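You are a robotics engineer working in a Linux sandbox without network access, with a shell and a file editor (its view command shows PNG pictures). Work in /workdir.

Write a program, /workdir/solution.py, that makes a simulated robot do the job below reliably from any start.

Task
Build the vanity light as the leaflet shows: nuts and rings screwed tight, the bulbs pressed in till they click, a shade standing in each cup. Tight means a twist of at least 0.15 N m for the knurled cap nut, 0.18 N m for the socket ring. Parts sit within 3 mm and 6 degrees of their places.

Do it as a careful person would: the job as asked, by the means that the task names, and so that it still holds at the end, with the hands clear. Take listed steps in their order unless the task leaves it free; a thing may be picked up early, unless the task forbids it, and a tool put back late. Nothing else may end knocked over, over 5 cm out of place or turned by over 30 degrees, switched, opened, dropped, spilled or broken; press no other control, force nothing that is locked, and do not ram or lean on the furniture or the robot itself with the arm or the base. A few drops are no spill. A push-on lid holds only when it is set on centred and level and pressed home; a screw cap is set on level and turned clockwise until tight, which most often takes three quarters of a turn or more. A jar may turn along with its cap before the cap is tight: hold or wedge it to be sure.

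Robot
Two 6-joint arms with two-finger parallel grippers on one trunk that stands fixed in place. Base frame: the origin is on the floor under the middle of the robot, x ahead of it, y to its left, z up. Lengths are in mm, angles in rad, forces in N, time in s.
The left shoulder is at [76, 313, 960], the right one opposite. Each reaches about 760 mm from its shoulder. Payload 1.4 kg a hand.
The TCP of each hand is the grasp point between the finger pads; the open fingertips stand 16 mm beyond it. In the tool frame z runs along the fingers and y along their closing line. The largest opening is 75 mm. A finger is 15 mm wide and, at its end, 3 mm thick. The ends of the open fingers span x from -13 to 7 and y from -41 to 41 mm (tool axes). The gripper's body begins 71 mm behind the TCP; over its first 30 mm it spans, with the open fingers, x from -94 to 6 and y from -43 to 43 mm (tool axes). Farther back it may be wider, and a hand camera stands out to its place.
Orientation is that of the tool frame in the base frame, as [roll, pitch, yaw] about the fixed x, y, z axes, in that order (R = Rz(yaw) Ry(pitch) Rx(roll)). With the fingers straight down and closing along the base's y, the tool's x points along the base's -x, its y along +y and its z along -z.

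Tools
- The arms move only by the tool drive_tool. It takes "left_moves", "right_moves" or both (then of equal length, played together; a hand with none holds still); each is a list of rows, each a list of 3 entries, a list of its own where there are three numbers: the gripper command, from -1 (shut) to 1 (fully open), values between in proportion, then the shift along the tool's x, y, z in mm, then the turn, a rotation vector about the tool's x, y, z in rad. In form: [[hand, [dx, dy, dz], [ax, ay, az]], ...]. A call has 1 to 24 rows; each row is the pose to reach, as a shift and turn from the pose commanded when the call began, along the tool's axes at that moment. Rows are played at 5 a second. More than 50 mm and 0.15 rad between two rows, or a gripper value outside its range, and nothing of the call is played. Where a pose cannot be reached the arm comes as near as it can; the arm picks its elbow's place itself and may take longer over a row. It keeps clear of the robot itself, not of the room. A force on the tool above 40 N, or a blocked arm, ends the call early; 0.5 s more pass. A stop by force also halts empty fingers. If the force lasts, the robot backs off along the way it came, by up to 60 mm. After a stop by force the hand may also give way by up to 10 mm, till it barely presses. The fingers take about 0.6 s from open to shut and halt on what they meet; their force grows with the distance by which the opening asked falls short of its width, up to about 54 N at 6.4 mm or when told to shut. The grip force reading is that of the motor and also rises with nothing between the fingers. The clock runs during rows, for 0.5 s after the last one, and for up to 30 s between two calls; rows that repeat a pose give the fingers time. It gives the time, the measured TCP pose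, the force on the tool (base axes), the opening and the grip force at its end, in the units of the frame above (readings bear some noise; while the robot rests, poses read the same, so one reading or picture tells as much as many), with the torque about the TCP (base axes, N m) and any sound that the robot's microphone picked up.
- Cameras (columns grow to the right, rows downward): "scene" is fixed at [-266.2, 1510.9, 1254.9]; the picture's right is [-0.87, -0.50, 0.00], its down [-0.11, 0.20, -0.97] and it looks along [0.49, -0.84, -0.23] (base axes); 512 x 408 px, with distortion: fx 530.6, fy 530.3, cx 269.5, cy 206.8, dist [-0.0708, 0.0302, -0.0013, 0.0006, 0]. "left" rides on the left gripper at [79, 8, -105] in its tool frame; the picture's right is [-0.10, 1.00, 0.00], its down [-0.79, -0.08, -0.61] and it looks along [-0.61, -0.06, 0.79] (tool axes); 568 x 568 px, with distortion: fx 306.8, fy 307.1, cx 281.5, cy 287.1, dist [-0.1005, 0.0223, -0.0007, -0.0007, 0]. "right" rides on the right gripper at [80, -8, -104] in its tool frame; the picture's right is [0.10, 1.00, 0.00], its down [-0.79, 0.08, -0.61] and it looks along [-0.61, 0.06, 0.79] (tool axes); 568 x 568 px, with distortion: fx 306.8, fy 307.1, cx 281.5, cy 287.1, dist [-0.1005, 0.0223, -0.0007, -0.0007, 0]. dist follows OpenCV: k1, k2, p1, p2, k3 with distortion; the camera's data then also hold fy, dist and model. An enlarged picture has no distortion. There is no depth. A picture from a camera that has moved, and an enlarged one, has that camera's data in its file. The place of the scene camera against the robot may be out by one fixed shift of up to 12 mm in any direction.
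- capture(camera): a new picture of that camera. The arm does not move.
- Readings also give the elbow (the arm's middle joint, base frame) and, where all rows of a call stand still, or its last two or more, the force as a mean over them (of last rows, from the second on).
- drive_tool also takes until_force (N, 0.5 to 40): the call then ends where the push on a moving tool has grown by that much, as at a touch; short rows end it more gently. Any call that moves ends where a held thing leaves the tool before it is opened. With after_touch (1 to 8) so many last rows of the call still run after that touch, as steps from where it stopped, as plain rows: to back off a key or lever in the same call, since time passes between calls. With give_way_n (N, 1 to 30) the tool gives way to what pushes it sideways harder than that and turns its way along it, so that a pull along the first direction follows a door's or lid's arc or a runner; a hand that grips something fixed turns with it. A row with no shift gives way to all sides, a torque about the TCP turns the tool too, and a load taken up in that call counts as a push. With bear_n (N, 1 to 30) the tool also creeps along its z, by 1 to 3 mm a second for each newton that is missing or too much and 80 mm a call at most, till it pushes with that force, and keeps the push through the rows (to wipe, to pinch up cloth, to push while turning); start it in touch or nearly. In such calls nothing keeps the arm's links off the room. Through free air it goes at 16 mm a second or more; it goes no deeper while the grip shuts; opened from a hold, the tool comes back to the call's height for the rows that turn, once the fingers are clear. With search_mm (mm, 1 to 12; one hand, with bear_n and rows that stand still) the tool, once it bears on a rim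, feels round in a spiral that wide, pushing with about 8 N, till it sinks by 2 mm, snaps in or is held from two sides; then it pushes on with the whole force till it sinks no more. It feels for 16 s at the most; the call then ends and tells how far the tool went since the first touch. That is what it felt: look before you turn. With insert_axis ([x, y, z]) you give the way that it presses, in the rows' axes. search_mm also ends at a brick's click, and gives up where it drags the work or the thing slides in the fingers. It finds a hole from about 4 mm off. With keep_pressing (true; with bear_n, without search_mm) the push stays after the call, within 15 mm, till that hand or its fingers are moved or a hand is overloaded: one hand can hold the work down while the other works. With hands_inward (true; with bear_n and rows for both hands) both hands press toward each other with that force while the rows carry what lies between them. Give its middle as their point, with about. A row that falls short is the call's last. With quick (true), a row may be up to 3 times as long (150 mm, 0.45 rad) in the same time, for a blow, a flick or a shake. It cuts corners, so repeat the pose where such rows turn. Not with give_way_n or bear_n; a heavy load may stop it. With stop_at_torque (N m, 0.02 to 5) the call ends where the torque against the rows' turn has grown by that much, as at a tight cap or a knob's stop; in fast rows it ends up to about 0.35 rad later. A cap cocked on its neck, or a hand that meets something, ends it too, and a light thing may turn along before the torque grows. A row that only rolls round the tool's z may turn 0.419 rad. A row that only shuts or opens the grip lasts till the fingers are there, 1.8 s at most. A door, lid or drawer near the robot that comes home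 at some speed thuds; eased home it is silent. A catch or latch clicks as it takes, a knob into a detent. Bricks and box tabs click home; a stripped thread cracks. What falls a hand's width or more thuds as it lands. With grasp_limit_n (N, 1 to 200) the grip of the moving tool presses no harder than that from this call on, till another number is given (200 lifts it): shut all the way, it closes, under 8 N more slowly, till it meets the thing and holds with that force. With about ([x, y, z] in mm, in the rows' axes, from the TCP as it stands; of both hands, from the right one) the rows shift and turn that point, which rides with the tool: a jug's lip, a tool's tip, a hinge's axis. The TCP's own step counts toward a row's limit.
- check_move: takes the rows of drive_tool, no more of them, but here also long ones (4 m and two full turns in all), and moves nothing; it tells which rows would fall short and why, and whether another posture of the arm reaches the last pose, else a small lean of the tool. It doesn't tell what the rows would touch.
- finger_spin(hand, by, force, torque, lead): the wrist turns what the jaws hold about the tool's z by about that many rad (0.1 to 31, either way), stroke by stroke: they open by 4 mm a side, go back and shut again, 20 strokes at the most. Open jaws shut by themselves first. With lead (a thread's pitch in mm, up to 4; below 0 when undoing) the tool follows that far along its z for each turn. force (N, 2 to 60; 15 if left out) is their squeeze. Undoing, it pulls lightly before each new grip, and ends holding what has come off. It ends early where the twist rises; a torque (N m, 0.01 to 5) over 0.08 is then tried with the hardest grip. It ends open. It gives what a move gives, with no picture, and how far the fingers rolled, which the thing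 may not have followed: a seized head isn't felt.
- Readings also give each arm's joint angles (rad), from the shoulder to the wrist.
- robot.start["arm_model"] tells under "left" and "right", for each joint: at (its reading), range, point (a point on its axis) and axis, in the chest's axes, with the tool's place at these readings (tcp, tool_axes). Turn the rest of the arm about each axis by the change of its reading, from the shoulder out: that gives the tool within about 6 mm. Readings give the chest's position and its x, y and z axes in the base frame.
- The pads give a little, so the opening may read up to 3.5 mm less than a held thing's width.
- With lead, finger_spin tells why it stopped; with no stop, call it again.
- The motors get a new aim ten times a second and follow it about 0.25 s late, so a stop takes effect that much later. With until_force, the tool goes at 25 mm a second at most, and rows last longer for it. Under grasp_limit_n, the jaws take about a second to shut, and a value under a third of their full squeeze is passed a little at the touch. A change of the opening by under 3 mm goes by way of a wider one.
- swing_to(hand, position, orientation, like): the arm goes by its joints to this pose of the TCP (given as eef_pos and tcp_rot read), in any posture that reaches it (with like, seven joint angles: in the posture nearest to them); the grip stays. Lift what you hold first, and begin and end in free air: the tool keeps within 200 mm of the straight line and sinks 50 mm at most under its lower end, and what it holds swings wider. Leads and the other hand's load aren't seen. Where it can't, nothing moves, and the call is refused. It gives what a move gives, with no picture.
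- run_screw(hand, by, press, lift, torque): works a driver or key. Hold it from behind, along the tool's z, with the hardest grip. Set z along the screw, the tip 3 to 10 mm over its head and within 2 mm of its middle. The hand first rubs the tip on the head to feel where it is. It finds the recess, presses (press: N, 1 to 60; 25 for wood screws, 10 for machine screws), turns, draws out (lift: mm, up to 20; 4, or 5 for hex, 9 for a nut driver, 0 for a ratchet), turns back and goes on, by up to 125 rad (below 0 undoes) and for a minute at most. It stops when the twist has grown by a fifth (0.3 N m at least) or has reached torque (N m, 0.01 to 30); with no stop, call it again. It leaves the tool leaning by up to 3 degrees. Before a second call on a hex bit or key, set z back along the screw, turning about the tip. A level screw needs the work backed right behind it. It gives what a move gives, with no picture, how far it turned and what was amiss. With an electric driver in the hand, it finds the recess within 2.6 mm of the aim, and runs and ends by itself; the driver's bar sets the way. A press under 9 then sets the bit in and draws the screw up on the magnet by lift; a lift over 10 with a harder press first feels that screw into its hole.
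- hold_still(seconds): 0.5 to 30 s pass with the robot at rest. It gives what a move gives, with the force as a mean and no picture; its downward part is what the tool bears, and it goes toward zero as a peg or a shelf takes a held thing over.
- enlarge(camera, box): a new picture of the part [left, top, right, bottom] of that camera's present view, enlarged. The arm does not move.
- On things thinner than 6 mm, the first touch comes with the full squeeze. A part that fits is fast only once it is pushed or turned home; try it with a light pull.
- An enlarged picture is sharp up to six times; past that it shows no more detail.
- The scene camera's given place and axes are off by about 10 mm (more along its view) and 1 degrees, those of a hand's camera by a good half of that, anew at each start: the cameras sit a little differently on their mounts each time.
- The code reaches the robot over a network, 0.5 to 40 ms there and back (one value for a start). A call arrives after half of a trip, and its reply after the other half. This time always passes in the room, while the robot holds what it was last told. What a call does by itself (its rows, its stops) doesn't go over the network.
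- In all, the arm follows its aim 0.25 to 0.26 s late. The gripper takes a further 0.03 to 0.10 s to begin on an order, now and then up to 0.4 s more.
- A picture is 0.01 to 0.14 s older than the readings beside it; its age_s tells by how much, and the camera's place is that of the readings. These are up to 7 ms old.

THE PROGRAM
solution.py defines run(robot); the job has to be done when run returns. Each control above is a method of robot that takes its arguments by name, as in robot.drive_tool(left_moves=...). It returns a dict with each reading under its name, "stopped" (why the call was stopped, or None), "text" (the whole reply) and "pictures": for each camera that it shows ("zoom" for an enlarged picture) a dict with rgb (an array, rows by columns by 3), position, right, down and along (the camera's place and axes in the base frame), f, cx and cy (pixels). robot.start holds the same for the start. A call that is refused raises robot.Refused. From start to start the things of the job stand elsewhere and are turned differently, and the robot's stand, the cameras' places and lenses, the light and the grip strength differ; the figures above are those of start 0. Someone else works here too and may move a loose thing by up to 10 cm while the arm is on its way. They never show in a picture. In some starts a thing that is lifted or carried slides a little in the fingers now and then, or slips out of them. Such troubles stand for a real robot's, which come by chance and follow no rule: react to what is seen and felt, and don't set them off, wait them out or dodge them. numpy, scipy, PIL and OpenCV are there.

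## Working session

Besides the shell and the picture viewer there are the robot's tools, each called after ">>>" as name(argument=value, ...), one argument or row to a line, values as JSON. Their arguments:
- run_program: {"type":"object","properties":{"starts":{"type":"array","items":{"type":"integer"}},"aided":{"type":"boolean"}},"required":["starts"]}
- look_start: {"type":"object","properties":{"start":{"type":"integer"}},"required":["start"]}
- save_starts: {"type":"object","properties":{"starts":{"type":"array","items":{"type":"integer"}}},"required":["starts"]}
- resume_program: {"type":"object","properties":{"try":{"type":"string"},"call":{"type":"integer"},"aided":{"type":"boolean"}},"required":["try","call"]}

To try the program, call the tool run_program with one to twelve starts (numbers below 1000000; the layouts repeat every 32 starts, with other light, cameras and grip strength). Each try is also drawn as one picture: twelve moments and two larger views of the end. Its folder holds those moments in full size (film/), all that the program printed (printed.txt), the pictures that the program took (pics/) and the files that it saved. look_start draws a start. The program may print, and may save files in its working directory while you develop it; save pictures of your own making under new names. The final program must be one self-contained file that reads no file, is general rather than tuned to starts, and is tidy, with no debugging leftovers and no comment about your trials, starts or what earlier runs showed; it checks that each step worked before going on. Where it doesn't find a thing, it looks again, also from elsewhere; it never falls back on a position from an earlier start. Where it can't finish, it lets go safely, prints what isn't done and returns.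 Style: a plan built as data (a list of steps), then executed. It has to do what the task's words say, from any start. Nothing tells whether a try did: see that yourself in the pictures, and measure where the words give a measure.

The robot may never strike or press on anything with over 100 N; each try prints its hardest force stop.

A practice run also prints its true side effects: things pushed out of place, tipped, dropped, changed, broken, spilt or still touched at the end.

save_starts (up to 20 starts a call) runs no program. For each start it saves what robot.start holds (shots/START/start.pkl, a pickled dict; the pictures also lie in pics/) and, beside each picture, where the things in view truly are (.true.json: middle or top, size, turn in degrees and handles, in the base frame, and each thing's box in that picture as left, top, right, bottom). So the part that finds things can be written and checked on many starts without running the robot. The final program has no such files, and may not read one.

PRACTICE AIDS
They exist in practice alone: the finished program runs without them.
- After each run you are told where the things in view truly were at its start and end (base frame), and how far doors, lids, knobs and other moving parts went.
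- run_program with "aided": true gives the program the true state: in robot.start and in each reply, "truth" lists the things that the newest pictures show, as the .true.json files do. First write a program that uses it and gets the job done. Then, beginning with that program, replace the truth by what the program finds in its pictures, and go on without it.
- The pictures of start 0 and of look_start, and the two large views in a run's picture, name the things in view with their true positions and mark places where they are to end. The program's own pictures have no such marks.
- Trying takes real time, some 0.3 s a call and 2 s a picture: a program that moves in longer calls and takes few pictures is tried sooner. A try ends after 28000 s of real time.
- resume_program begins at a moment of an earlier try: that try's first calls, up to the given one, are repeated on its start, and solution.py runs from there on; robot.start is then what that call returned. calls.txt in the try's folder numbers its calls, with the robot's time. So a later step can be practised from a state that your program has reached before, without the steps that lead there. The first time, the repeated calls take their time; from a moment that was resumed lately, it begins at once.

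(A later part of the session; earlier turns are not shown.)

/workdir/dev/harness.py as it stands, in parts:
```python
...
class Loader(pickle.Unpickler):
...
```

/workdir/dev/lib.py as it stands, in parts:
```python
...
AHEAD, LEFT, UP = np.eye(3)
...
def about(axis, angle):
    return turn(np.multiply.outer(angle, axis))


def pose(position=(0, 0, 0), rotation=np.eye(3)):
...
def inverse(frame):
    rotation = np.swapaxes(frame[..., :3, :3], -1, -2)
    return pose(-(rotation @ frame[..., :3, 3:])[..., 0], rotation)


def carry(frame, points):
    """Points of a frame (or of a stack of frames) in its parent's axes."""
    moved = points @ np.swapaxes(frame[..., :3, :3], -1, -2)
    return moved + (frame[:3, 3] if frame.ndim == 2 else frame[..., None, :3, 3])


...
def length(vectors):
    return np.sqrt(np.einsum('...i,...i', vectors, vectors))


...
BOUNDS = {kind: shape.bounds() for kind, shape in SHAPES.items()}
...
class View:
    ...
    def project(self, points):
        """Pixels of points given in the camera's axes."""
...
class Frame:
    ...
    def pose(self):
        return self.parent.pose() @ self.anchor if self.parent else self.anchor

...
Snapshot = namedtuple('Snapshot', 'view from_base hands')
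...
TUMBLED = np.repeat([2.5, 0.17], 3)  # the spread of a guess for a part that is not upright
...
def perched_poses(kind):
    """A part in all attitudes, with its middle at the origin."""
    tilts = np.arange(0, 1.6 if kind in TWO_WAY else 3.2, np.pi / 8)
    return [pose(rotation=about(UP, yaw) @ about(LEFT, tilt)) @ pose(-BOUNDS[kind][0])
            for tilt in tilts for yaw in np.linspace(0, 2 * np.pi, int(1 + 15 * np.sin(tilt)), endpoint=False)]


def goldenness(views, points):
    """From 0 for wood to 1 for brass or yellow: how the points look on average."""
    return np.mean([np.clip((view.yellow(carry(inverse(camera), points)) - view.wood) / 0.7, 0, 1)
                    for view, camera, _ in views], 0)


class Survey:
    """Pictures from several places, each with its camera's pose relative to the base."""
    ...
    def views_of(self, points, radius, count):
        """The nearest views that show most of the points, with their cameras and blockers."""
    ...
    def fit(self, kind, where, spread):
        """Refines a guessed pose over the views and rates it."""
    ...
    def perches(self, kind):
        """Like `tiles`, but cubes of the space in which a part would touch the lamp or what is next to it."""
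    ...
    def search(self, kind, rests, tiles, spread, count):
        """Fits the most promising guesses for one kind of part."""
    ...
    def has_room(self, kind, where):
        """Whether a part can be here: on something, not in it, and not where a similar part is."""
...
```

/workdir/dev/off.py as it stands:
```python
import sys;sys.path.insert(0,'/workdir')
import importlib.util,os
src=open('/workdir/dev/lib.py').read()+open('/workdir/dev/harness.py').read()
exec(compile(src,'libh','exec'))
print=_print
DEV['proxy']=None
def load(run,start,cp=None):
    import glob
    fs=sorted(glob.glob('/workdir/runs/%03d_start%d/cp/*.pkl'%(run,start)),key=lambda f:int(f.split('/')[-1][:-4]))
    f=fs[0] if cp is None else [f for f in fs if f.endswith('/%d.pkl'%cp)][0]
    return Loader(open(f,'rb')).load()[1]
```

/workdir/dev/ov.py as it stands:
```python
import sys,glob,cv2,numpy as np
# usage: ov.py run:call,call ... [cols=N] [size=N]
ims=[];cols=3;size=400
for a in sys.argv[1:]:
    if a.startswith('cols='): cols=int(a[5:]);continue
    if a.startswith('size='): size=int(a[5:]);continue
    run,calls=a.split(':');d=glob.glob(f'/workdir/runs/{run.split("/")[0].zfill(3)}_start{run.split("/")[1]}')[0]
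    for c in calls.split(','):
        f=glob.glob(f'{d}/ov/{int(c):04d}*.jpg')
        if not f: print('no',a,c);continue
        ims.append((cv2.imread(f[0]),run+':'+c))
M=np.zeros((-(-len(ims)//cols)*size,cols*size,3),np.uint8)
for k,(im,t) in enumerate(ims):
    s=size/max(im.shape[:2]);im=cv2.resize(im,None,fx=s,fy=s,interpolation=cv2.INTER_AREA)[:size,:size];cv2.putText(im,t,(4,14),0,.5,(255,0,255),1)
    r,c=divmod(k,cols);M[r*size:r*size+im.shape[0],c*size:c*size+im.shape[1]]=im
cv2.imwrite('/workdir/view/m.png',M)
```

```bash
cd /workdir/dev; cat src/g_survey.py; cat build.py
```

```text
# --------------------------------------------------------------------------
# Finding things whose place is unknown, in many views at once
# --------------------------------------------------------------------------

Snapshot = namedtuple('Snapshot', 'view from_base hands')
Find = namedtuple('Find', 'quality kind where')

TILE, CELL = 48.0, 3.0
TUMBLED = np.repeat([2.5, 0.17], 3)  # the spread of a guess for a part that is not upright
GOLDEN_CORE = {'nut': 8 * UP, 'bulb': 35 * UP}


def grid(*ranges):
    return [values.ravel() for values in np.meshgrid(*ranges, indexing='ij')]


def tipped(kind, tilt):
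    """A part tilted from upright, with its middle over the origin and its lowest point level with it."""
    where = pose(rotation=about(LEFT, tilt)) @ pose(-BOUNDS[kind][0])
    return shifted(where, -carry(where, SHAPES[kind].skin())[:, 2].min() * UP)


def fallen_poses(kind):
    """The ways in which a part can lie when it does not stand upright."""
    tilts = {'bulb': (1.57, 1.15), 'nut': (1.57, 2.3), 'cup': ()}.get(kind, (1.57,))
    yaws = np.arange(0, 2 * np.pi if kind in ('bulb', 'nut') else np.pi, np.pi / 8)
    poses = [pose(rotation=about(UP, yaw)) @ tipped(kind, tilt) for tilt in tilts for yaw in yaws]
    return poses + [tipped(kind, np.pi)] * (kind == 'cup')


def perched_poses(kind):
    """A part in all attitudes, with its middle at the origin."""
    tilts = np.arange(0, 1.6 if kind in TWO_WAY else 3.2, np.pi / 8)
    return [pose(rotation=about(UP, yaw) @ about(LEFT, tilt)) @ pose(-BOUNDS[kind][0])
            for tilt in tilts for yaw in np.linspace(0, 2 * np.pi, int(1 + 15 * np.sin(tilt)), endpoint=False)]


def goldenness(views, points):
    """From 0 for wood to 1 for brass or yellow: how the points look on average."""
    return np.mean([np.clip((view.yellow(carry(inverse(camera), points)) - view.wood) / 0.7, 0, 1)
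                    for view, camera, _ in views], 0)


class Survey:
    """Pictures from several places, each with its camera's pose relative to the base."""

    def __init__(self, scene):
        self.scene, self.snapshots = scene, []

    def keep(self, view):
        camera = view.arm.camera.pose()
        view.fields.clear()
        table = carry(inverse(camera) @ self.scene.base.pose(), np.c_[tuple(grid(range(-320, 321, 20), range(-270, 0, 20), [0]))])
        view.wood = np.median(view.yellow(table[view.contains(table)])) if view.contains(table).any() else 0.35
        self.snapshots.append(Snapshot(view, inverse(self.scene.base.pose()) @ camera, self.scene.hands(camera)))

    def views_of(self, points, radius, count):
        """The nearest views that show most of the points, with their cameras and blockers."""
        middle, found = points.mean(0), []
        cameras = self.scene.base.pose() @ np.array([snapshot.from_base for snapshot in self.snapshots])
        for i in np.argsort(length(cameras[:, :3, 3] - middle)):
            view, _, hands = self.snapshots[i]
            seen = carry(inverse(cameras[i]), points)
            shown = view.contains(seen, 10)
            if shown.mean() > 0.6 and len(found) < count:
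                blockers = hands + self.scene.blockers(cameras[i], middle, radius)
                for shape, from_camera in blockers:
                    shown &= ~shape.hides(carry(from_camera, seen), from_camera[:3, 3])
                if shown.mean() > 0.6:
                    found.append((view, cameras[i], blockers))
        return found

    def fit(self, kind, where, spread):
        """Refines a guessed pose over the views and rates it."""
        middle, radius = BOUNDS[kind]
        middle = carry(where, middle)
        root = adjoint(inverse(where) @ pose(middle)) * spread
        covariance = root @ root.T
        views = self.views_of(middle + np.array([[0, 0, 15.0]]), radius, 7)
        for _ in range(2):
            ratings = []
            for view, camera, blockers in views:
                slack = np.diag([0.3, 0.3, 0.3, 0, 0, 0]) ** 2
                sighting = track(view, SHAPES[kind], inverse(camera) @ where, covariance + slack, blockers, 1500)
                if sighting:
                    ratings.append((sighting.quality, min(sighting.count, 60)))
                if sighting and sighting.quality > 0.3:
                    information = np.linalg.solve(np.eye(6) + sighting.information @ slack, sighting.information)
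                    gain = np.linalg.solve(np.eye(6) + covariance @ information, covariance)
                    step = twist_of(inverse(where) @ camera @ sighting.pose)
                    where = where @ twisted(covariance @ np.linalg.solve(covariance + slack + 1e-10 * np.eye(6), step))
                    covariance = gain
            quality = sum(q * n for q, n in ratings) / (sum(n for _, n in ratings) + 20)
            if quality < 0.25:
                break
        if kind in TWO_WAY and where[:3, 2] @ (UP - AHEAD) < 0:
            where = where @ pose(2 * BOUNDS[kind][0], about(AHEAD, np.pi))
        return Find(quality, kind, where)

    def tiles(self):
        """Patches of free table: the cells of each and the views that show it."""
        across = np.arange(0, TILE, CELL)
        patch = np.c_[tuple(grid(across, across, [0]))]
        found = []
        for corner in zip(*grid(np.arange(0, 560, TILE), np.arange(-360, 360, TILE), [0])):
            cells = carry(self.scene.table.pose(), patch + corner)
            cells = cells[self.scene.room_at(cells + 14 * UP) > 1.5]
            views = self.views_of(cells[::7] + 12 * UP, TILE, 6) if len(cells) else []
            if views:
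                found.append((cells, views))
        return found

    def perches(self, kind):
        """Like `tiles`, but cubes of the space in which a part would touch the lamp or what is next to it."""
        across = np.arange(0, TILE, CELL + 1)
        cube = np.c_[tuple(grid(across, across, across))]
        found = []
        for corner in zip(*grid(np.arange(-216, 216, TILE), np.arange(-120, 72, TILE), np.arange(6, 150, TILE))):
            cells = carry(self.scene.base.pose(), cube + corner)
            gaps = self.scene.gap_at(cells)
            near, outside = gaps < BOUNDS[kind][1], gaps > 5
            views = self.views_of(cells[near & outside][::7], TILE, 6) if (near & outside).any() else []
            if views:
                found.append((cells[near], views))
        return found

    @staticmethod
    def best_cell(kind, rest, cells, views):
        """The score and pose of the cell at which a part in this resting pose best explains the views."""
        if kind in GOLDEN_CORE:
            cells = cells[goldenness(views, cells + carry(rest, GOLDEN_CORE[kind])) > 0.45]
        if not len(cells):
            return 0, rest
        middle, scores = cells.mean(0), [np.zeros(len(cells))]
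        for view, camera, _ in views:
            seen = inverse(camera) @ shifted(rest, middle)
            outline = view.outline(SHAPES[kind], seen, [])
            if len(outline.points) >= FEWEST_EDGES:
                few = np.linspace(0, len(outline.points) - 1, 36).astype(int)
                points = carry(seen, outline.points[few]) + ((cells - middle) @ camera[:3, :3])[:, None]
                scores.append(view.agreement(view.project(points), outline.normals[few], 1.4).mean(1))
        score = np.sum(scores, 0) / (len(scores) - 0.5)
        return score.max(), shifted(rest, cells[score.argmax()])

    def search(self, kind, rests, tiles, spread, count):
        """Fits the most promising guesses for one kind of part."""
        guesses = [self.best_cell(kind, rest, cells, views) for cells, views in tiles for rest in rests]
        guesses.sort(key=lambda guess: -guess[0])
        chosen = []
        for score, where in guesses:
            new = all(length(twist_of(inverse(other) @ where) * [1, 1, 1, 30, 30, 0]) > 8 for other in chosen[:count])
            if len(chosen) < count and score > 0.12 and new:
                chosen.append(where)
        finds = [self.fit(kind, where, spread) for where in chosen]
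        return [self.best_spin(find, spread) if kind == 'bulb' and find.quality > 0.3 else find for find in finds]

    def best_spin(self, find, spread):
        """Tries a bulb in all turns about its own axis."""
        spread = np.maximum(spread / 2, np.r_[0, 0, 0, 0.2 * np.abs(find.where[:3, 2])])
        spins = pose(rotation=about(UP, np.arange(6) * np.pi / 6))
        return max((self.fit(find.kind, find.where @ spin, spread) for spin in spins), key=lambda fit: fit.quality)

    def has_room(self, kind, where):
        """Whether a part can be here: on something, not in it, and not where a similar part is."""
        middle, radius = BOUNDS[kind]
        skin = carry(where, SHAPES[kind].skin())
        twins = [thing for thing in self.scene.things
                 if 0.7 < thing.radius / radius < 1.4 and length(thing.middle() - carry(where, middle)) < 9]
        gap = min(self.scene.gap_at(skin).min(), skin[:, 2].min() - self.scene.base.pose()[2, 3])
        return not twins and -4 < gap < 4

    def accept(self, finds, missing):
        """Adds the best finds that do not overlap to the scene and takes them off the missing list."""
        for quality, kind, where in sorted(finds, key=lambda find: -find.quality):
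            if kind in missing and quality > sure_find(kind) and self.has_room(kind, where):
                missing.remove(kind)
                self.scene.add(kind, where, resting_spread(kind, where, 1.2), self.scene.base)

    def refit(self, thing, where, spread, enough):
        """Fits a known thing anew from a guess; says if it was found."""
        self.scene.things.remove(thing)
        find = self.fit(thing.kind, where, spread)
        self.scene.things.append(thing)
        if find.quality > enough:
            thing.put(find.where, resting_spread(thing.kind, find.where, 1), self.scene.base)
        return find.quality > enough

    def find_bar(self, expected):
        """Tries poses ever farther from the expected one."""
        along, across, yaws = grid(*[np.arange(-2, 3) * 55] * 2, np.arange(-2, 3) * 0.25)
        finds = []
        for i in np.argsort(np.hypot(along, across) + 300 * np.abs(yaws)):
            finds.append(self.fit('bar', expected @ pose((along[i], across[i], 0), about(UP, yaws[i])), on_table(20, 0.07)))
            if finds[-1].quality > SURE_FIT:
                break
        return finds

    def find_upright(self, missing):
        """Looks for parts that stand on the table, the large ones first as they hide others."""
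        for kinds in (('shade', 'cup'), ('ring', 'sleeve'), FOOT_RADIUS):
            sought = sorted(set(missing) & set(kinds))
            tiles = self.tiles() if sought else []
            self.accept([find for kind in sought for find in self.search(
                kind, [np.eye(4)], tiles, on_table(2), missing.count(kind) + 6)], missing)

    def find_fallen(self, missing):
        """Looks for a part that lies on the table or, failing a sure find there, has fallen onto something."""
        for kind in sorted(set(missing) & set(FOOT_RADIUS)):
            finds = self.search(kind, fallen_poses(kind), self.tiles(), TUMBLED, missing.count(kind) + 6)
            self.accept([find for find in finds if find.quality > SURE_FIT], missing)
            if kind in missing:
                self.accept(finds + self.search(kind, perched_poses(kind), self.perches(kind), TUMBLED, 24), missing)


def sure_find(kind):
    return 0.37 if kind in GOLDEN_CORE else 0.45


def resting_spread(kind, where, shift):
    if abs(where[2, 2]) > 0.98:
        return on_table(shift, 0.01 if kind in ('bar', 'rack') else 0.002)
    return np.array([shift, shift, 1, 0.04, 0.04, 0.06])
import sys,glob
src=''.join(open(f).read() for f in sorted(glob.glob('/workdir/dev/src/*.py')))
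open('/workdir/dev/lib.py','w').write(src)
if len(sys.argv)>1:
    extra=''.join('\n\n'+open(f).read() for f in sys.argv[1:] if f!='-')
    open('/workdir/solution.py','w').write(src+extra)
```

```bash
cd /workdir/dev; for s in 1 2 4 5 12; do echo == $s; grep -a ">> tighten" ../runs/032_start$s/log.txt | awk '{printf "%s:%s/%s/%s ", $1,$5,$7,$9} END{print ""}' | cut -c1-1500; done
```

```text
== 1
139:0.06/25.00/80.34 141:0.20/25.00/79.49 143:0.25/23.00/77.89 145:0.26/22.00/76.42 147:0.33/20.00/74.91 236:0.07/-58.00/89.82 238:0.28/-59.00/88.81 240:0.33/-60.00/87.31 558:0.14/-162.00/108.03 560:0.29/-163.00/107.08 562:0.37/-164.00/105.91 620:0.08/139.00/126.35 622:0.31/138.00/125.48 624:0.36/136.00/123.99 684:0.07// 686:0.23// 688:0.27// 690:0.29// 692:0.37// 
== 2
195:0.14/72.00/153.87 197:0.43/72.00/153.65 274:0.17/84.00/135.63 276:0.50/84.00/135.35 506:0.31// 508:0.52// 572:0.40/-166.00/117.08 628:0.44/-167.00/108.06 688:0.38/-168.00/107.84 748:0.25/77.00/153.86 750:0.44/77.00/153.32 
== 4
184:0.14/153.00/163.48 186:0.25/152.00/162.69 188:0.28/150.00/160.78 190:0.30/149.00/159.79 192:0.37/147.00/157.94 312:0.14/33.00/145.18 314:0.42/33.00/144.81 606:0.26// 608:0.46// 672:0.43/-114.00/117.62 731:0.18/151.00/154.27 733:0.30/150.00/153.47 735:0.38/149.00/152.52 
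== 5
200:0.03/-50.00/99.74 202:0.34/-50.00/99.12 281:0.23/-124.00/-177.99 283:0.19/-125.00/-179.22 285:0.24/-127.00/179.06 287:0.27/-128.00/177.74 289:0.30/-130.00/176.01 291:0.36/-131.00/174.70 614:0.16// 616:0.34// 681:0.12/60.00/117.78 683:0.40/59.00/116.47 742:0.14/-166.00/163.89 744:0.30/-167.00/162.32 746:0.34/-168.00/161.14 
== 12
284:0.08/-51.00/99.40 286:0.39/-51.00/98.71 364:0.17/40.00/172.50 366:0.17/39.00/170.84 368:0.27/39.00/169.92 370:0.26/38.00/167.62 372:0.32/37.00/166.57 374:0.37/36.00/164.59 748:0.25// 750:0.22// 752:0.32// 754:0.35// 821:0.38/-134.00/117.64 881:0.03/-159.00/163.20 883:0.38/-160.00/162.42 
```

```bash
cd /workdir/runs/032_start11; ls | head -20; cat printed.txt | cut -c1-200; cd /workdir/dev; ./sm 32 | sed -n '/start11/,/start12/p;/start14/,/start2/p'
```

```text
calls.txt
cp
film
film.png
log.txt
ov
pics
printed.txt
solution.py
sv
put on the nut at -55 mm: the right hand lost its hold
put on the nut at -55 mm: the nut is not where it should be
put on the nut at +55 mm: the nut cannot be brought to its place
put on the nut at +55 mm: the nut cannot be brought to its place
put on the nut at +55 mm: the nut cannot be brought to its place
put on the nut at +55 mm: the nut cannot be brought to its place
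END False 914.2 cpu 211
== 032_start11
 85 156.5 PRINT put on the nut at -55 mm: the right hand lost its hold
 124 220.1 FALLEN? ['nut']
 124 220.1 >> missing ['nut'] 
 162 315.9 FALLEN? ['nut']
 162 315.9 FOUND nut(406,57,752) [-0.49 0.59 0.64]
 166 351.9 PRINT put on the nut at -55 mm: the nut is not where it should be
 205 417.0 FALLEN? ['nut']
 205 417.0 FOUND nut(575,-270,783) [-0.76 -0.38 0.52]
 294 713.8 PRINT put on the nut at +55 mm: the nut cannot be brought to its place
 333 778.4 PRINT put on the nut at +55 mm: the nut cannot be brought to its place
 371 844.0 PRINT put on the nut at +55 mm: the nut cannot be brought to its place
 409 908.0 PRINT put on the nut at +55 mm: the nut cannot be brought to its place
 410 914.2 PRINT END False 914.20 cpu 211
 enters 2 drags 3
== 032_start12
== 032_start14
 72 131.8 PRINT put on the bar at +0 mm: the right hand lost its hold
 120 218.5 PRINT put on the bar at +0 mm: the fingers missed the bar
 170 309.8 PRINT put on the bar at +0 mm: the fingers missed the bar
 220 400.8 PRINT put on the bar at +0 mm: the fingers missed the bar
 223 409.4 PRINT END False 409.40 cpu 68
 enters  drags 
== 032_start2
```

```bash
cd /workdir/dev; W=200 ./lg 32 14 0 400 "see (l|r) wide bas|mv " | tail -70
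```

```text
 40 60.2 >> choice left 16.64 11.46 [-2.57 0 19.57] 
 40 60.2 pick left bar(423,-5,740) 
 42 91.7 check_around left 
 45 93.8 see l wide bar0.83
 47 95.8 see l wide bar0.79
 49 98.1 >> grasp [1.68 0.86 0.31 0.22 -0.11 0.21] 
 50 99.5 grip l (0 50) 55.60 50.70
 52 101.2 set_down left 
 57 106.9 let_go left 40.0
 59 109.8 >> choice right 9.44 34.38 [25.34 -2.3 6.87] 
 59 109.8 pick right bar(372,43,739) 
 61 118.6 check_around right 
 64 120.6 see r wide bar0.83
 66 122.6 see r wide bar0.81
 68 127.5 >> grasp [0.06 0.29 0.34 0.26 -0.25 -0.17] 
 69 128.9 grip r (0 50) 54.20 51.40
 70 130.4 TEXT drive_tool stopped in row 5 (right hand): the held thing left the tool; the commanded pose is now the measured one stopped in row 5 (right hand): the held thing left the tool; the comma
 72 131.8 TROUBLE in follow the right hand lost its hold
 72 131.8 PRINT put on the bar at +0 mm: the right hand lost its hold
 72 131.8 withdraw right
 74 138.8 withdraw left
 74 138.8 take_stock 
 111 195.1 >> missing [] 
 111 195.1 scene ['base(640,-31,739)' 'shade(545,-198,739)' 'shade(635,-259,739)' 'shade(770,-303,739)' 'cup(633,250,740)' 'cup(414,258,740)' 'cup(741,239,739)' 'sleeve(492,-125,740)' 'sleeve(496,70,7
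 111 195.1 >> seat [-73.3 -254.7 -29.87] TRUE [-254 73] foot 0 tilt 0 yaw -90 BEL [-254.7 73.3] 0.1
 111 195.1 fetch bar 0.0
 111 195.1 >> choice right 10.54 34.38 [25.34 -2.3 6.87] 
 111 195.1 pick right bar(386,41,740) 
 112 204.1 check_around right 
 115 206.1 see r wide bar0.83
 117 208.1 see r wide bar0.83
 119 213.0 >> grasp [1.72 -0.34 1.73 0.37 -0.35 -0.11] 
 120 218.5 grip r (0 50) 60.90 50.80
 120 218.5 TROUBLE in pick the fingers missed the bar
 120 218.5 PRINT put on the bar at +0 mm: the fingers missed the bar
 120 218.5 withdraw right
 123 227.2 withdraw left
 123 227.2 take_stock 
 160 283.6 >> missing [] 
 160 283.6 scene ['base(640,-31,739)' 'shade(545,-198,739)' 'shade(635,-259,739)' 'shade(770,-303,739)' 'cup(633,250,740)' 'cup(414,258,740)' 'cup(741,239,739)' 'sleeve(492,-125,740)' 'sleeve(496,70,7
 160 283.6 >> seat [-73.44 -255.55 -30 ] TRUE [-255 73] foot 0 tilt 0 yaw -90 BEL [-255.6 73.4] 0.0
 160 283.6 fetch bar 0.0
 160 283.6 >> choice left 11.05 34.38 [-45.34 -2.3 6.87] 
 160 283.6 pick left bar(385,41,740) 
 162 295.4 check_around left 
 165 297.4 see l wide bar0.83
 167 299.4 see l wide bar0.69
 169 304.3 >> grasp [0.8 0.1 2.01 -0.31 -0.28 0.11] 
 170 309.8 grip l (0 50) 63.20 51.00
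 170 309.8 TROUBLE in pick the fingers missed the bar
 170 309.8 PRINT put on the bar at +0 mm: the fingers missed the bar
 170 309.8 withdraw left
 173 318.4 withdraw right
 173 318.4 take_stock 
 210 374.0 >> missing [] 
 210 374.0 scene ['base(640,-31,739)' 'shade(545,-198,739)' 'shade(635,-259,739)' 'shade(770,-304,739)' 'cup(633,250,740)' 'cup(414,258,740)' 'cup(741,239,739)' 'sleeve(492,-125,740)' 'sleeve(496,70,7
 210 374.0 >> seat [-73.3 -252.87 -30.08] TRUE [-253 73] foot 0 tilt 0 yaw -91 BEL [-252.9 73.2] -0.1
 210 374.0 fetch bar 0.0
 210 374.0 >> choice left 12.67 34.38 [-45.34 -2.3 6.87] 
 210 374.0 pick left bar(387,41,739) 
 212 386.4 check_around left 
 215 388.4 see l wide bar0.82
 217 390.4 see l wide bar0.66
 219 395.3 >> grasp [3.34 1.39 2.23 -0.18 -0.78 0.35] 
 220 400.8 grip l (0 50) 64.30 51.10
 220 400.8 TROUBLE in pick the fingers missed the bar
 220 400.8 PRINT put on the bar at +0 mm: the fingers missed the bar
 220 400.8 withdraw left
 223 409.4 withdraw right
 223 409.4 PRINT END False 409.40 cpu 68
```

```bash
cd /workdir/runs/032_start14; sed -n '115,124p' calls.txt | cut -c1-220; ls film; cd /workdir/dev; W=260 ./lg 32 14 115 123; python3 ov.py 32/14:115,117,165,167,215,217 size=500 cols=3
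```

```text
115 206.1 s capture
116 208.1 s drive_tool
117 208.1 s capture
118 211.7 s drive_tool
119 213.0 s drive_tool
120 218.5 s drive_tool
121 219.7 s drive_tool
122 222.8 s drive_tool
123 227.2 s drive_tool
124 231.1 s drive_tool
00_0s.png
01_21s.png
02_47s.png
03_87s.png
04_106s.png
05_134s.png
06_163s.png
07_206s.png
08_244s.png
09_291s.png
10_369s.png
11_409s.png
 115 206.1 see r wide bar0.83
 116 208.1 mv r 5 at [385 21 753] asked [-26 127 -46 -106 14 24] err [3 3 -6 0 0 2] [0.3 2.2 0.3] lag [-7 18 -13 -15 11 9] F [-3.3 -1.3 2.4] w 72.20
 117 208.1 see r wide bar0.83
 119 213.0 mv r 3 at [383 16 745] asked [0 12 0 0 0 0] err [2 3 1 0 -1 -0] [-1.2 -0.3 -1.7] lag [-2 18 -4 -0 1 0] F [-1.3 -1.6 3.1] w 72.20
 119 213.0 >> grasp [1.72 -0.34 1.73 0.37 -0.35 -0.11] 
 120 218.5 grip r (0 50) 60.90 50.80
 120 218.5 TROUBLE in pick the fingers missed the bar
 120 218.5 PRINT put on the bar at +0 mm: the fingers missed the bar
 120 218.5 withdraw right
 122 222.8 mv r 12 at [382 16 893] asked [-5 -370 -149 521 3 4] err [-2 -6 0 -2 4 2] [0.5 0.4 2.8] lag [-3 -21 -19 17 7 9] F [-0.1 -0.4 -2.8] w 72.70
 123 227.2 mv r 18 at [299 -449 1024] asked [-1289 -250 -360 1125 -97 -354] err [5 -11 -6 6 -6 -4] [-0.6 0.9 4.3] lag [-9 -16 -13 9 -5 -7] F [0.1 0.7 -2.9] w 72.70
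 123 227.2 withdraw left
 123 227.2 take_stock 
```

View /workdir/view/m.png

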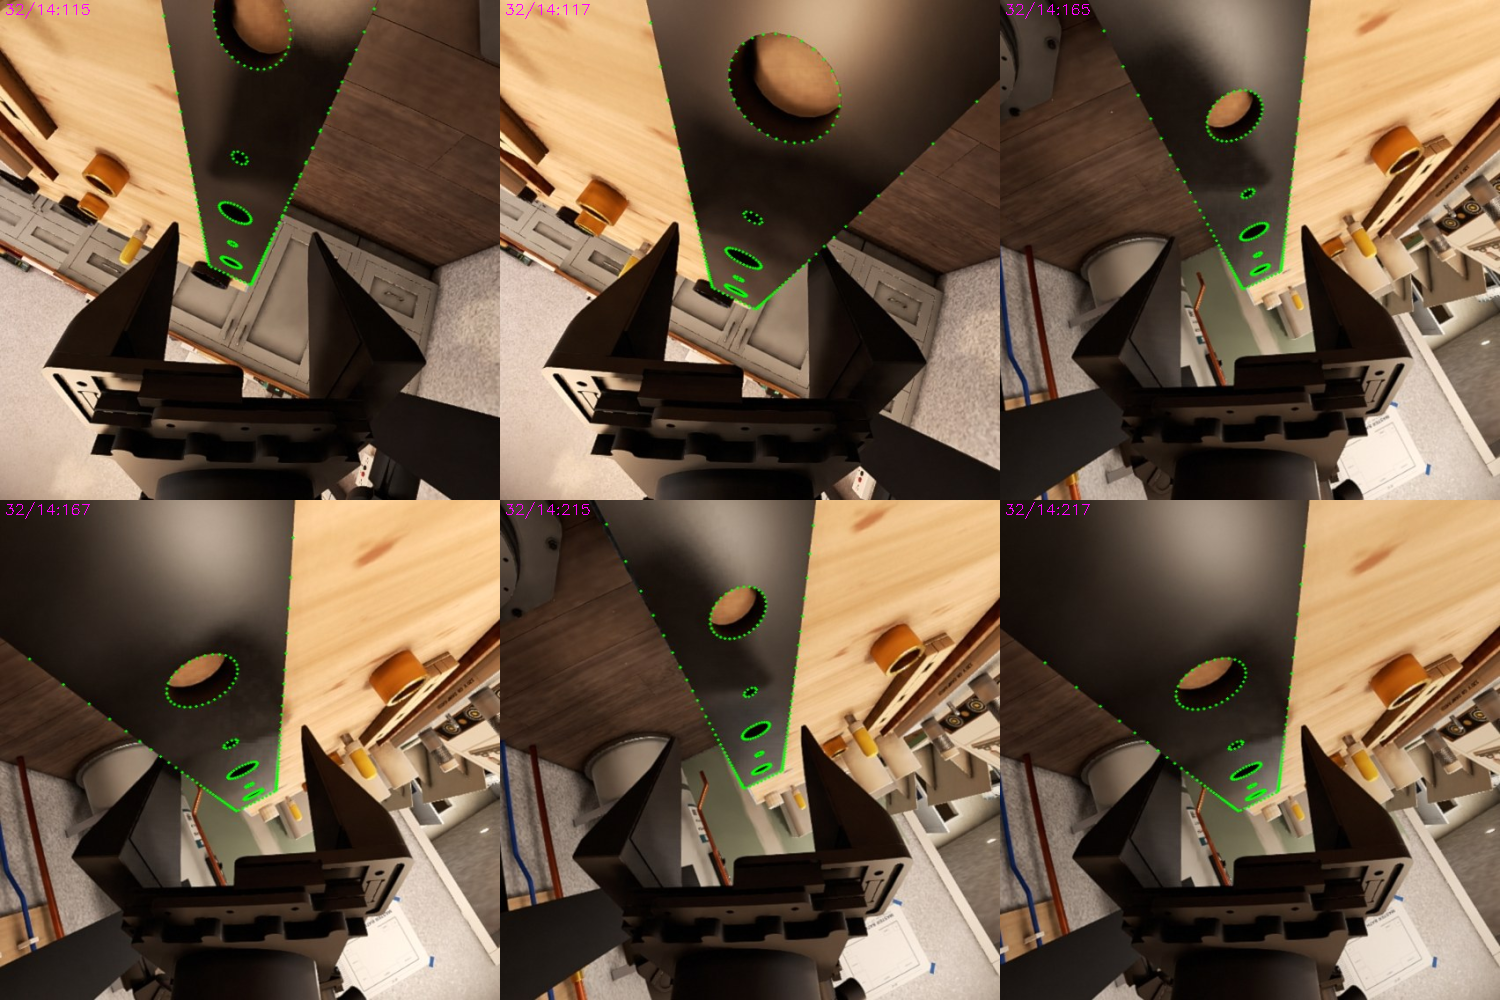

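```bash
cd /workdir/dev; sed -n 1,255p src/b_shapes.py | grep -n "PINCH\|FINGER\b\|^FINGER\|STUD\|SOCKET_TOP =\|PAN_TOP\|FOOT_RADIUS\|TWO_WAY\|'nut'" | cut -c1-220; W=200 ./lg 32 11 76 210 "see (l|r) wide bas|mv " | cut -c1-200 | tail -40; ls ../runs/032_start11/sv; cat r2.py
```

```text
139:SOCKETS, STUDS = (-110.0, 0.0, 110.0), (-55.0, 55.0)
140:PAN_TOP, STUD_TOP, SOCKET_TOP = 29.1, 49.5, 91.4
145:    base = Shape().box(182, 34, 0, 11.4, (36, 10, 2)).box(159.7, 24.45, 11.4, PAN_TOP, (36, 8, 3))
147:        base.solid(Tube(10.45, PAN_TOP, SOCKET_TOP, at=(x, 0)))
148:        base.wall(10.4, PAN_TOP, 57, x, 8).wall(10.45, 81, SOCKET_TOP, x, 6)
153:    for x in STUDS:
154:        base.solid(Tube(2.85, PAN_TOP, STUD_TOP, at=(x, 0))).wall(2.85, PAN_TOP, STUD_TOP, x, 8)
162:    for x in STUDS:
206:    'nut': Shape().circle(9.9, 0).circle(11.15, 1.5).wall(11.3, 1.5, 14.1).solid(Tube(11.3, 1.5, 14.1)).dome(10.7, 14.1, 5.2),
213:FOOT_RADIUS = {'nut': 11.4, 'sleeve': 14.9, 'cup': 28.5, 'ring': 16.2, 'bulb': 7.9, 'shade': 24.6}
214:TWO_WAY = ('sleeve', 'ring', 'shade')  # these look the same upside down
218:FINGER = np.array([(16, -5, 3), (11, -10, 3.6), (5, -15, 4.8), (-2, -22, 6.6), (-10, -29, 9), (-19, -37, 12),
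220:FINGER_FRONT = 7.0
221:PINCH = np.array([-1.0, 0.0, 8.0])  # where the axis of a held part crosses the pads
228:    for z, back, thickness in FINGER:
247:        hand.solid(Hull([(x, side * (opening / 2 + y), z + 1.5) for z, back, thickness in FINGER[[0, 7, 9]]
 80 150.7 grip r (0 35) 21.50 29.80
 82 152.4 see r zoom bas0.42 nut0.60
 83 155.1 TEXT drive_tool stopped in row 6 (right hand): the held thing left the tool; the commanded pose is now the measured one stopped in row 6 (right hand): the held thing left the tool; the comma
 85 156.5 TROUBLE in follow the right hand lost its hold
 85 156.5 PRINT put on the nut at -55 mm: the right hand lost its hold
 85 156.5 withdraw right
 87 162.2 withdraw left
 87 162.2 take_stock 
 124 220.1 FALLEN? ['nut']
 124 220.1 >> missing ['nut'] 
 139 275.8 see l wide 
 158 309.8 see r wide 
 162 315.9 FALLEN? ['nut']
 162 315.9 FOUND nut(406,57,752) [-0.49 0.59 0.64]
 162 315.9 >> missing [] 
 162 315.9 scene ['base(500,-122,740)' 'bar(499,-123,769)' 'shade(361,-253,739)' 'shade(500,-366,739)' 'cup(430,142,739)' 'shade(369,-358,739)' 'cup(343,157,739)' 'cup(537,188,739)' 'sleeve(403,60,739
 162 315.9 >> seat [352.85 -116.67 -38.69] TRUE [-116 -298] foot 0 tilt 0 yaw -93 BEL [-113.9 -298.9] 0.0
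 162 315.9 >> seat [-125.92 -92.53 -25.88] TRUE [-9 43] foot 38 tilt 88 yaw 121 BEL [-98.9 185.7] 12.9
 162 315.9 fetch nut -55.0
 162 315.9 >> choice right 1.70 34.38 [-5.26 0.93 20.16] 
 162 315.9 pick right nut(406,57,752) 
 163 349.9 check_around right 
 166 351.9 see r zoom nut0.01
 166 351.9 see r zoom nut0.04
 166 351.9 TROUBLE in pick the nut is not where it should be
 166 351.9 PRINT put on the nut at -55 mm: the nut is not where it should be
 166 351.9 withdraw right
 168 359.5 withdraw left
 168 359.5 take_stock 
 205 417.0 FALLEN? ['nut']
 205 417.0 FOUND nut(575,-270,783) [-0.76 -0.38 0.52]
 205 417.0 >> missing [] 
 205 417.0 scene ['base(500,-122,740)' 'bar(499,-123,769)' 'shade(360,-253,739)' 'shade(500,-366,739)' 'cup(429,142,739)' 'shade(369,-358,739)' 'cup(342,157,739)' 'cup(536,188,739)' 'ring(365,-3,739)'
 205 417.0 >> seat [353.26 -116.71 -38.67] TRUE [-116 -298] foot 0 tilt 0 yaw -93 BEL [-113.8 -299.4] 0.0
 205 417.0 >> seat [203.32 74.51 4.68] TRUE [-9 43] foot 38 tilt 88 yaw 121 BEL [68.6 -151.2] 43.3
 205 417.0 fetch nut -55.0
 205 417.0 >> choice right 0.62 17.19 [-1.66 2.87 20.35] 
 205 417.0 pick right nut(386,-422,740) 
 206 451.3 check_around right 
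 209 453.1 see r zoom nut0.43
124.pkl
162.pkl
205.pkl
exec(open('/workdir/dev/off.py').read())
w,sn=Loader(open('r1.pkl','rb')).load();s=w.scene;sv=Survey(s);sv.snapshots=[Snapshot(*x) for x in sn]
s.things.remove([t for t in s.loose() if t.kind=='ring'][0])
m=['ring'];t0=time.process_time();sv.find_upright(m);sv.find_fallen(m);print(m,time.process_time()-t0)
part,ch=w.planner.choose('ring',[110.]);print(part.pose().round(2),ch.cost,ch.arm.side,(part.pose()@ch.grasp).round(2),time.process_time()-t0)
```

```bash
cd /workdir/dev; cat > r3.py <<'E'
exec(open('/workdir/dev/off.py').read())
tiles=[]
for n in (124,162):
    s,sn,missing=Loader(open('/workdir/runs/032_start11/sv/%d.pkl'%n,'rb')).load()
    sv=Survey(s);sv.snapshots=[Snapshot(*x) for x in sn]
    b=s.base.pose()[:3,3]
    p=b+[-9,43,49.3]
    vs=sv.views_of(np.array([p]),12,8)
    print(n,len(vs),len(sv.snapshots))
    for view,cam,bl in vs[:6]:
        c=view.project(carry(inverse(cam),p));d=length(cam[:3,3]-p);h=int(307*45/d)
        im=cv2.getRectSubPix(view.rgb,(2*h,2*h),tuple(map(float,c)));tiles.append(cv2.resize(im,(250,250),interpolation=cv2.INTER_CUBIC))
        print(int(d),goldenness([(view,cam,bl)],np.array([p])))
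    while len(tiles)%6: tiles.append(tiles[-1]*0)
    t0=time.process_time()
    f=sv.search('nut',perched_poses('nut'),sv.perches('nut'),TUMBLED,24)
    for q in sorted(f,key=lambda q:-q.quality)[:6]: print('%.2f'%q.quality,(carry(q.where,BOUNDS['nut'][0])-b).round(1),q.where[:3,2].round(2),sv.has_room('nut',q.where))
    print(time.process_time()-t0)
    for yaw in range(0,360,45):
        wh=pose(p,about(UP,np.radians(yaw))@about(LEFT,np.pi/2))@pose(-BOUNDS['nut'][0]);q=sv.fit('nut',wh,TUMBLED)
        print(yaw,'%.2f'%q.quality,(carry(q.where,BOUNDS['nut'][0])-b).round(1),q.where[:3,2].round(2),sv.has_room('nut',q.where))
cv2.imwrite('/workdir/view/m.png',np.vstack([np.hstack(tiles[i:i+6]) for i in range(0,len(tiles),6)])[...,::-1])
E
python3 r3.py
```

```text
124 8 18
275 [ 1.]
304 [ 1.]
306 [ 1.]
321 [ 1.]
323 [ 0.82]
324 [ 1.]
0.84 [-97.3 183.5  15.8] [ 0.07  0.07  1.  ] False
0.84 [-97.3 183.4  16.2] [ 0.2   0.22  0.96] False
0.83 [-97.5 183.   16.8] [-0.12  0.34  0.93] False
0.82 [-97.4 183.6  16.3] [ 0.26  0.07  0.96] False
0.80 [-99.1 183.7  15.7] [-0.87  0.09  0.48] False
0.79 [-97.1 183.7  16.2] [ 0.35  0.34  0.87] False
33.038548676
0 0.34 [-5.3 42.2 49.7] [ 0.82 -0.25 -0.51] True
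45 0.22 [-8.9 43.2 54.4] [ 0.6   0.77 -0.23] True
90 0.36 [-8.4 45.5 49.8] [-0.05  0.97  0.24] True
135 0.44 [-9.6 44.8 49.3] [-0.71  0.7  -0.13] True
180 0.40 [-9.8 42.4 49.7] [-0.99 -0.13 -0.04] True
225 0.51 [-9.9 42.5 49.6] [-0.83 -0.56  0.04] True
270 0.31 [-10.2  39.8  53.8] [ 0.24 -0.91 -0.33] True
315 0.31 [-4.6 39.3 51.6] [ 0.71 -0.63 -0.32] True
162 8 18
275 [ 1.]
342 [ 1.]
344 [ 1.]
346 [ 1.]
349 [ 1.]
358 [ 1.]
0.81 [-97.2 183.4  16.5] [ 0.27  0.35  0.9 ] False
0.81 [-97.3 183.7  16.4] [ 0.02 -0.1   0.99] False
0.80 [-98.7 184.7  15.7] [-0.67  0.6   0.43] False
0.79 [-97.2 183.7  16.6] [-0.1  -0.36  0.93] False
0.79 [-97.4 183.6  17.5] [ 0.63  0.32  0.71] False
0.79 [-99.1 184.3  16.3] [-0.77  0.38  0.51] False
30.172197061
0 0.24 [-1.9 46.6 50.5] [ 0.93  0.21 -0.31] True
45 0.34 [-7.9 44.7 50.1] [ 0.67  0.73  0.13] True
90 0.26 [-9.1 45.6 48.4] [-0.2   0.91 -0.37] True
135 0.41 [-9.6 45.3 49.3] [-0.49  0.87  0.06] True
180 0.56 [-10.1  42.6  49.6] [-0.9  -0.44  0.06] True
225 0.55 [-10.   42.4  49.6] [-0.84 -0.55  0.03] True
270 0.23 [-11.7  38.9  54.7] [ 0.05 -0.99 -0.09] True
315 0.36 [-7.  42.5 49.6] [ 0.71 -0.56 -0.43] True
```

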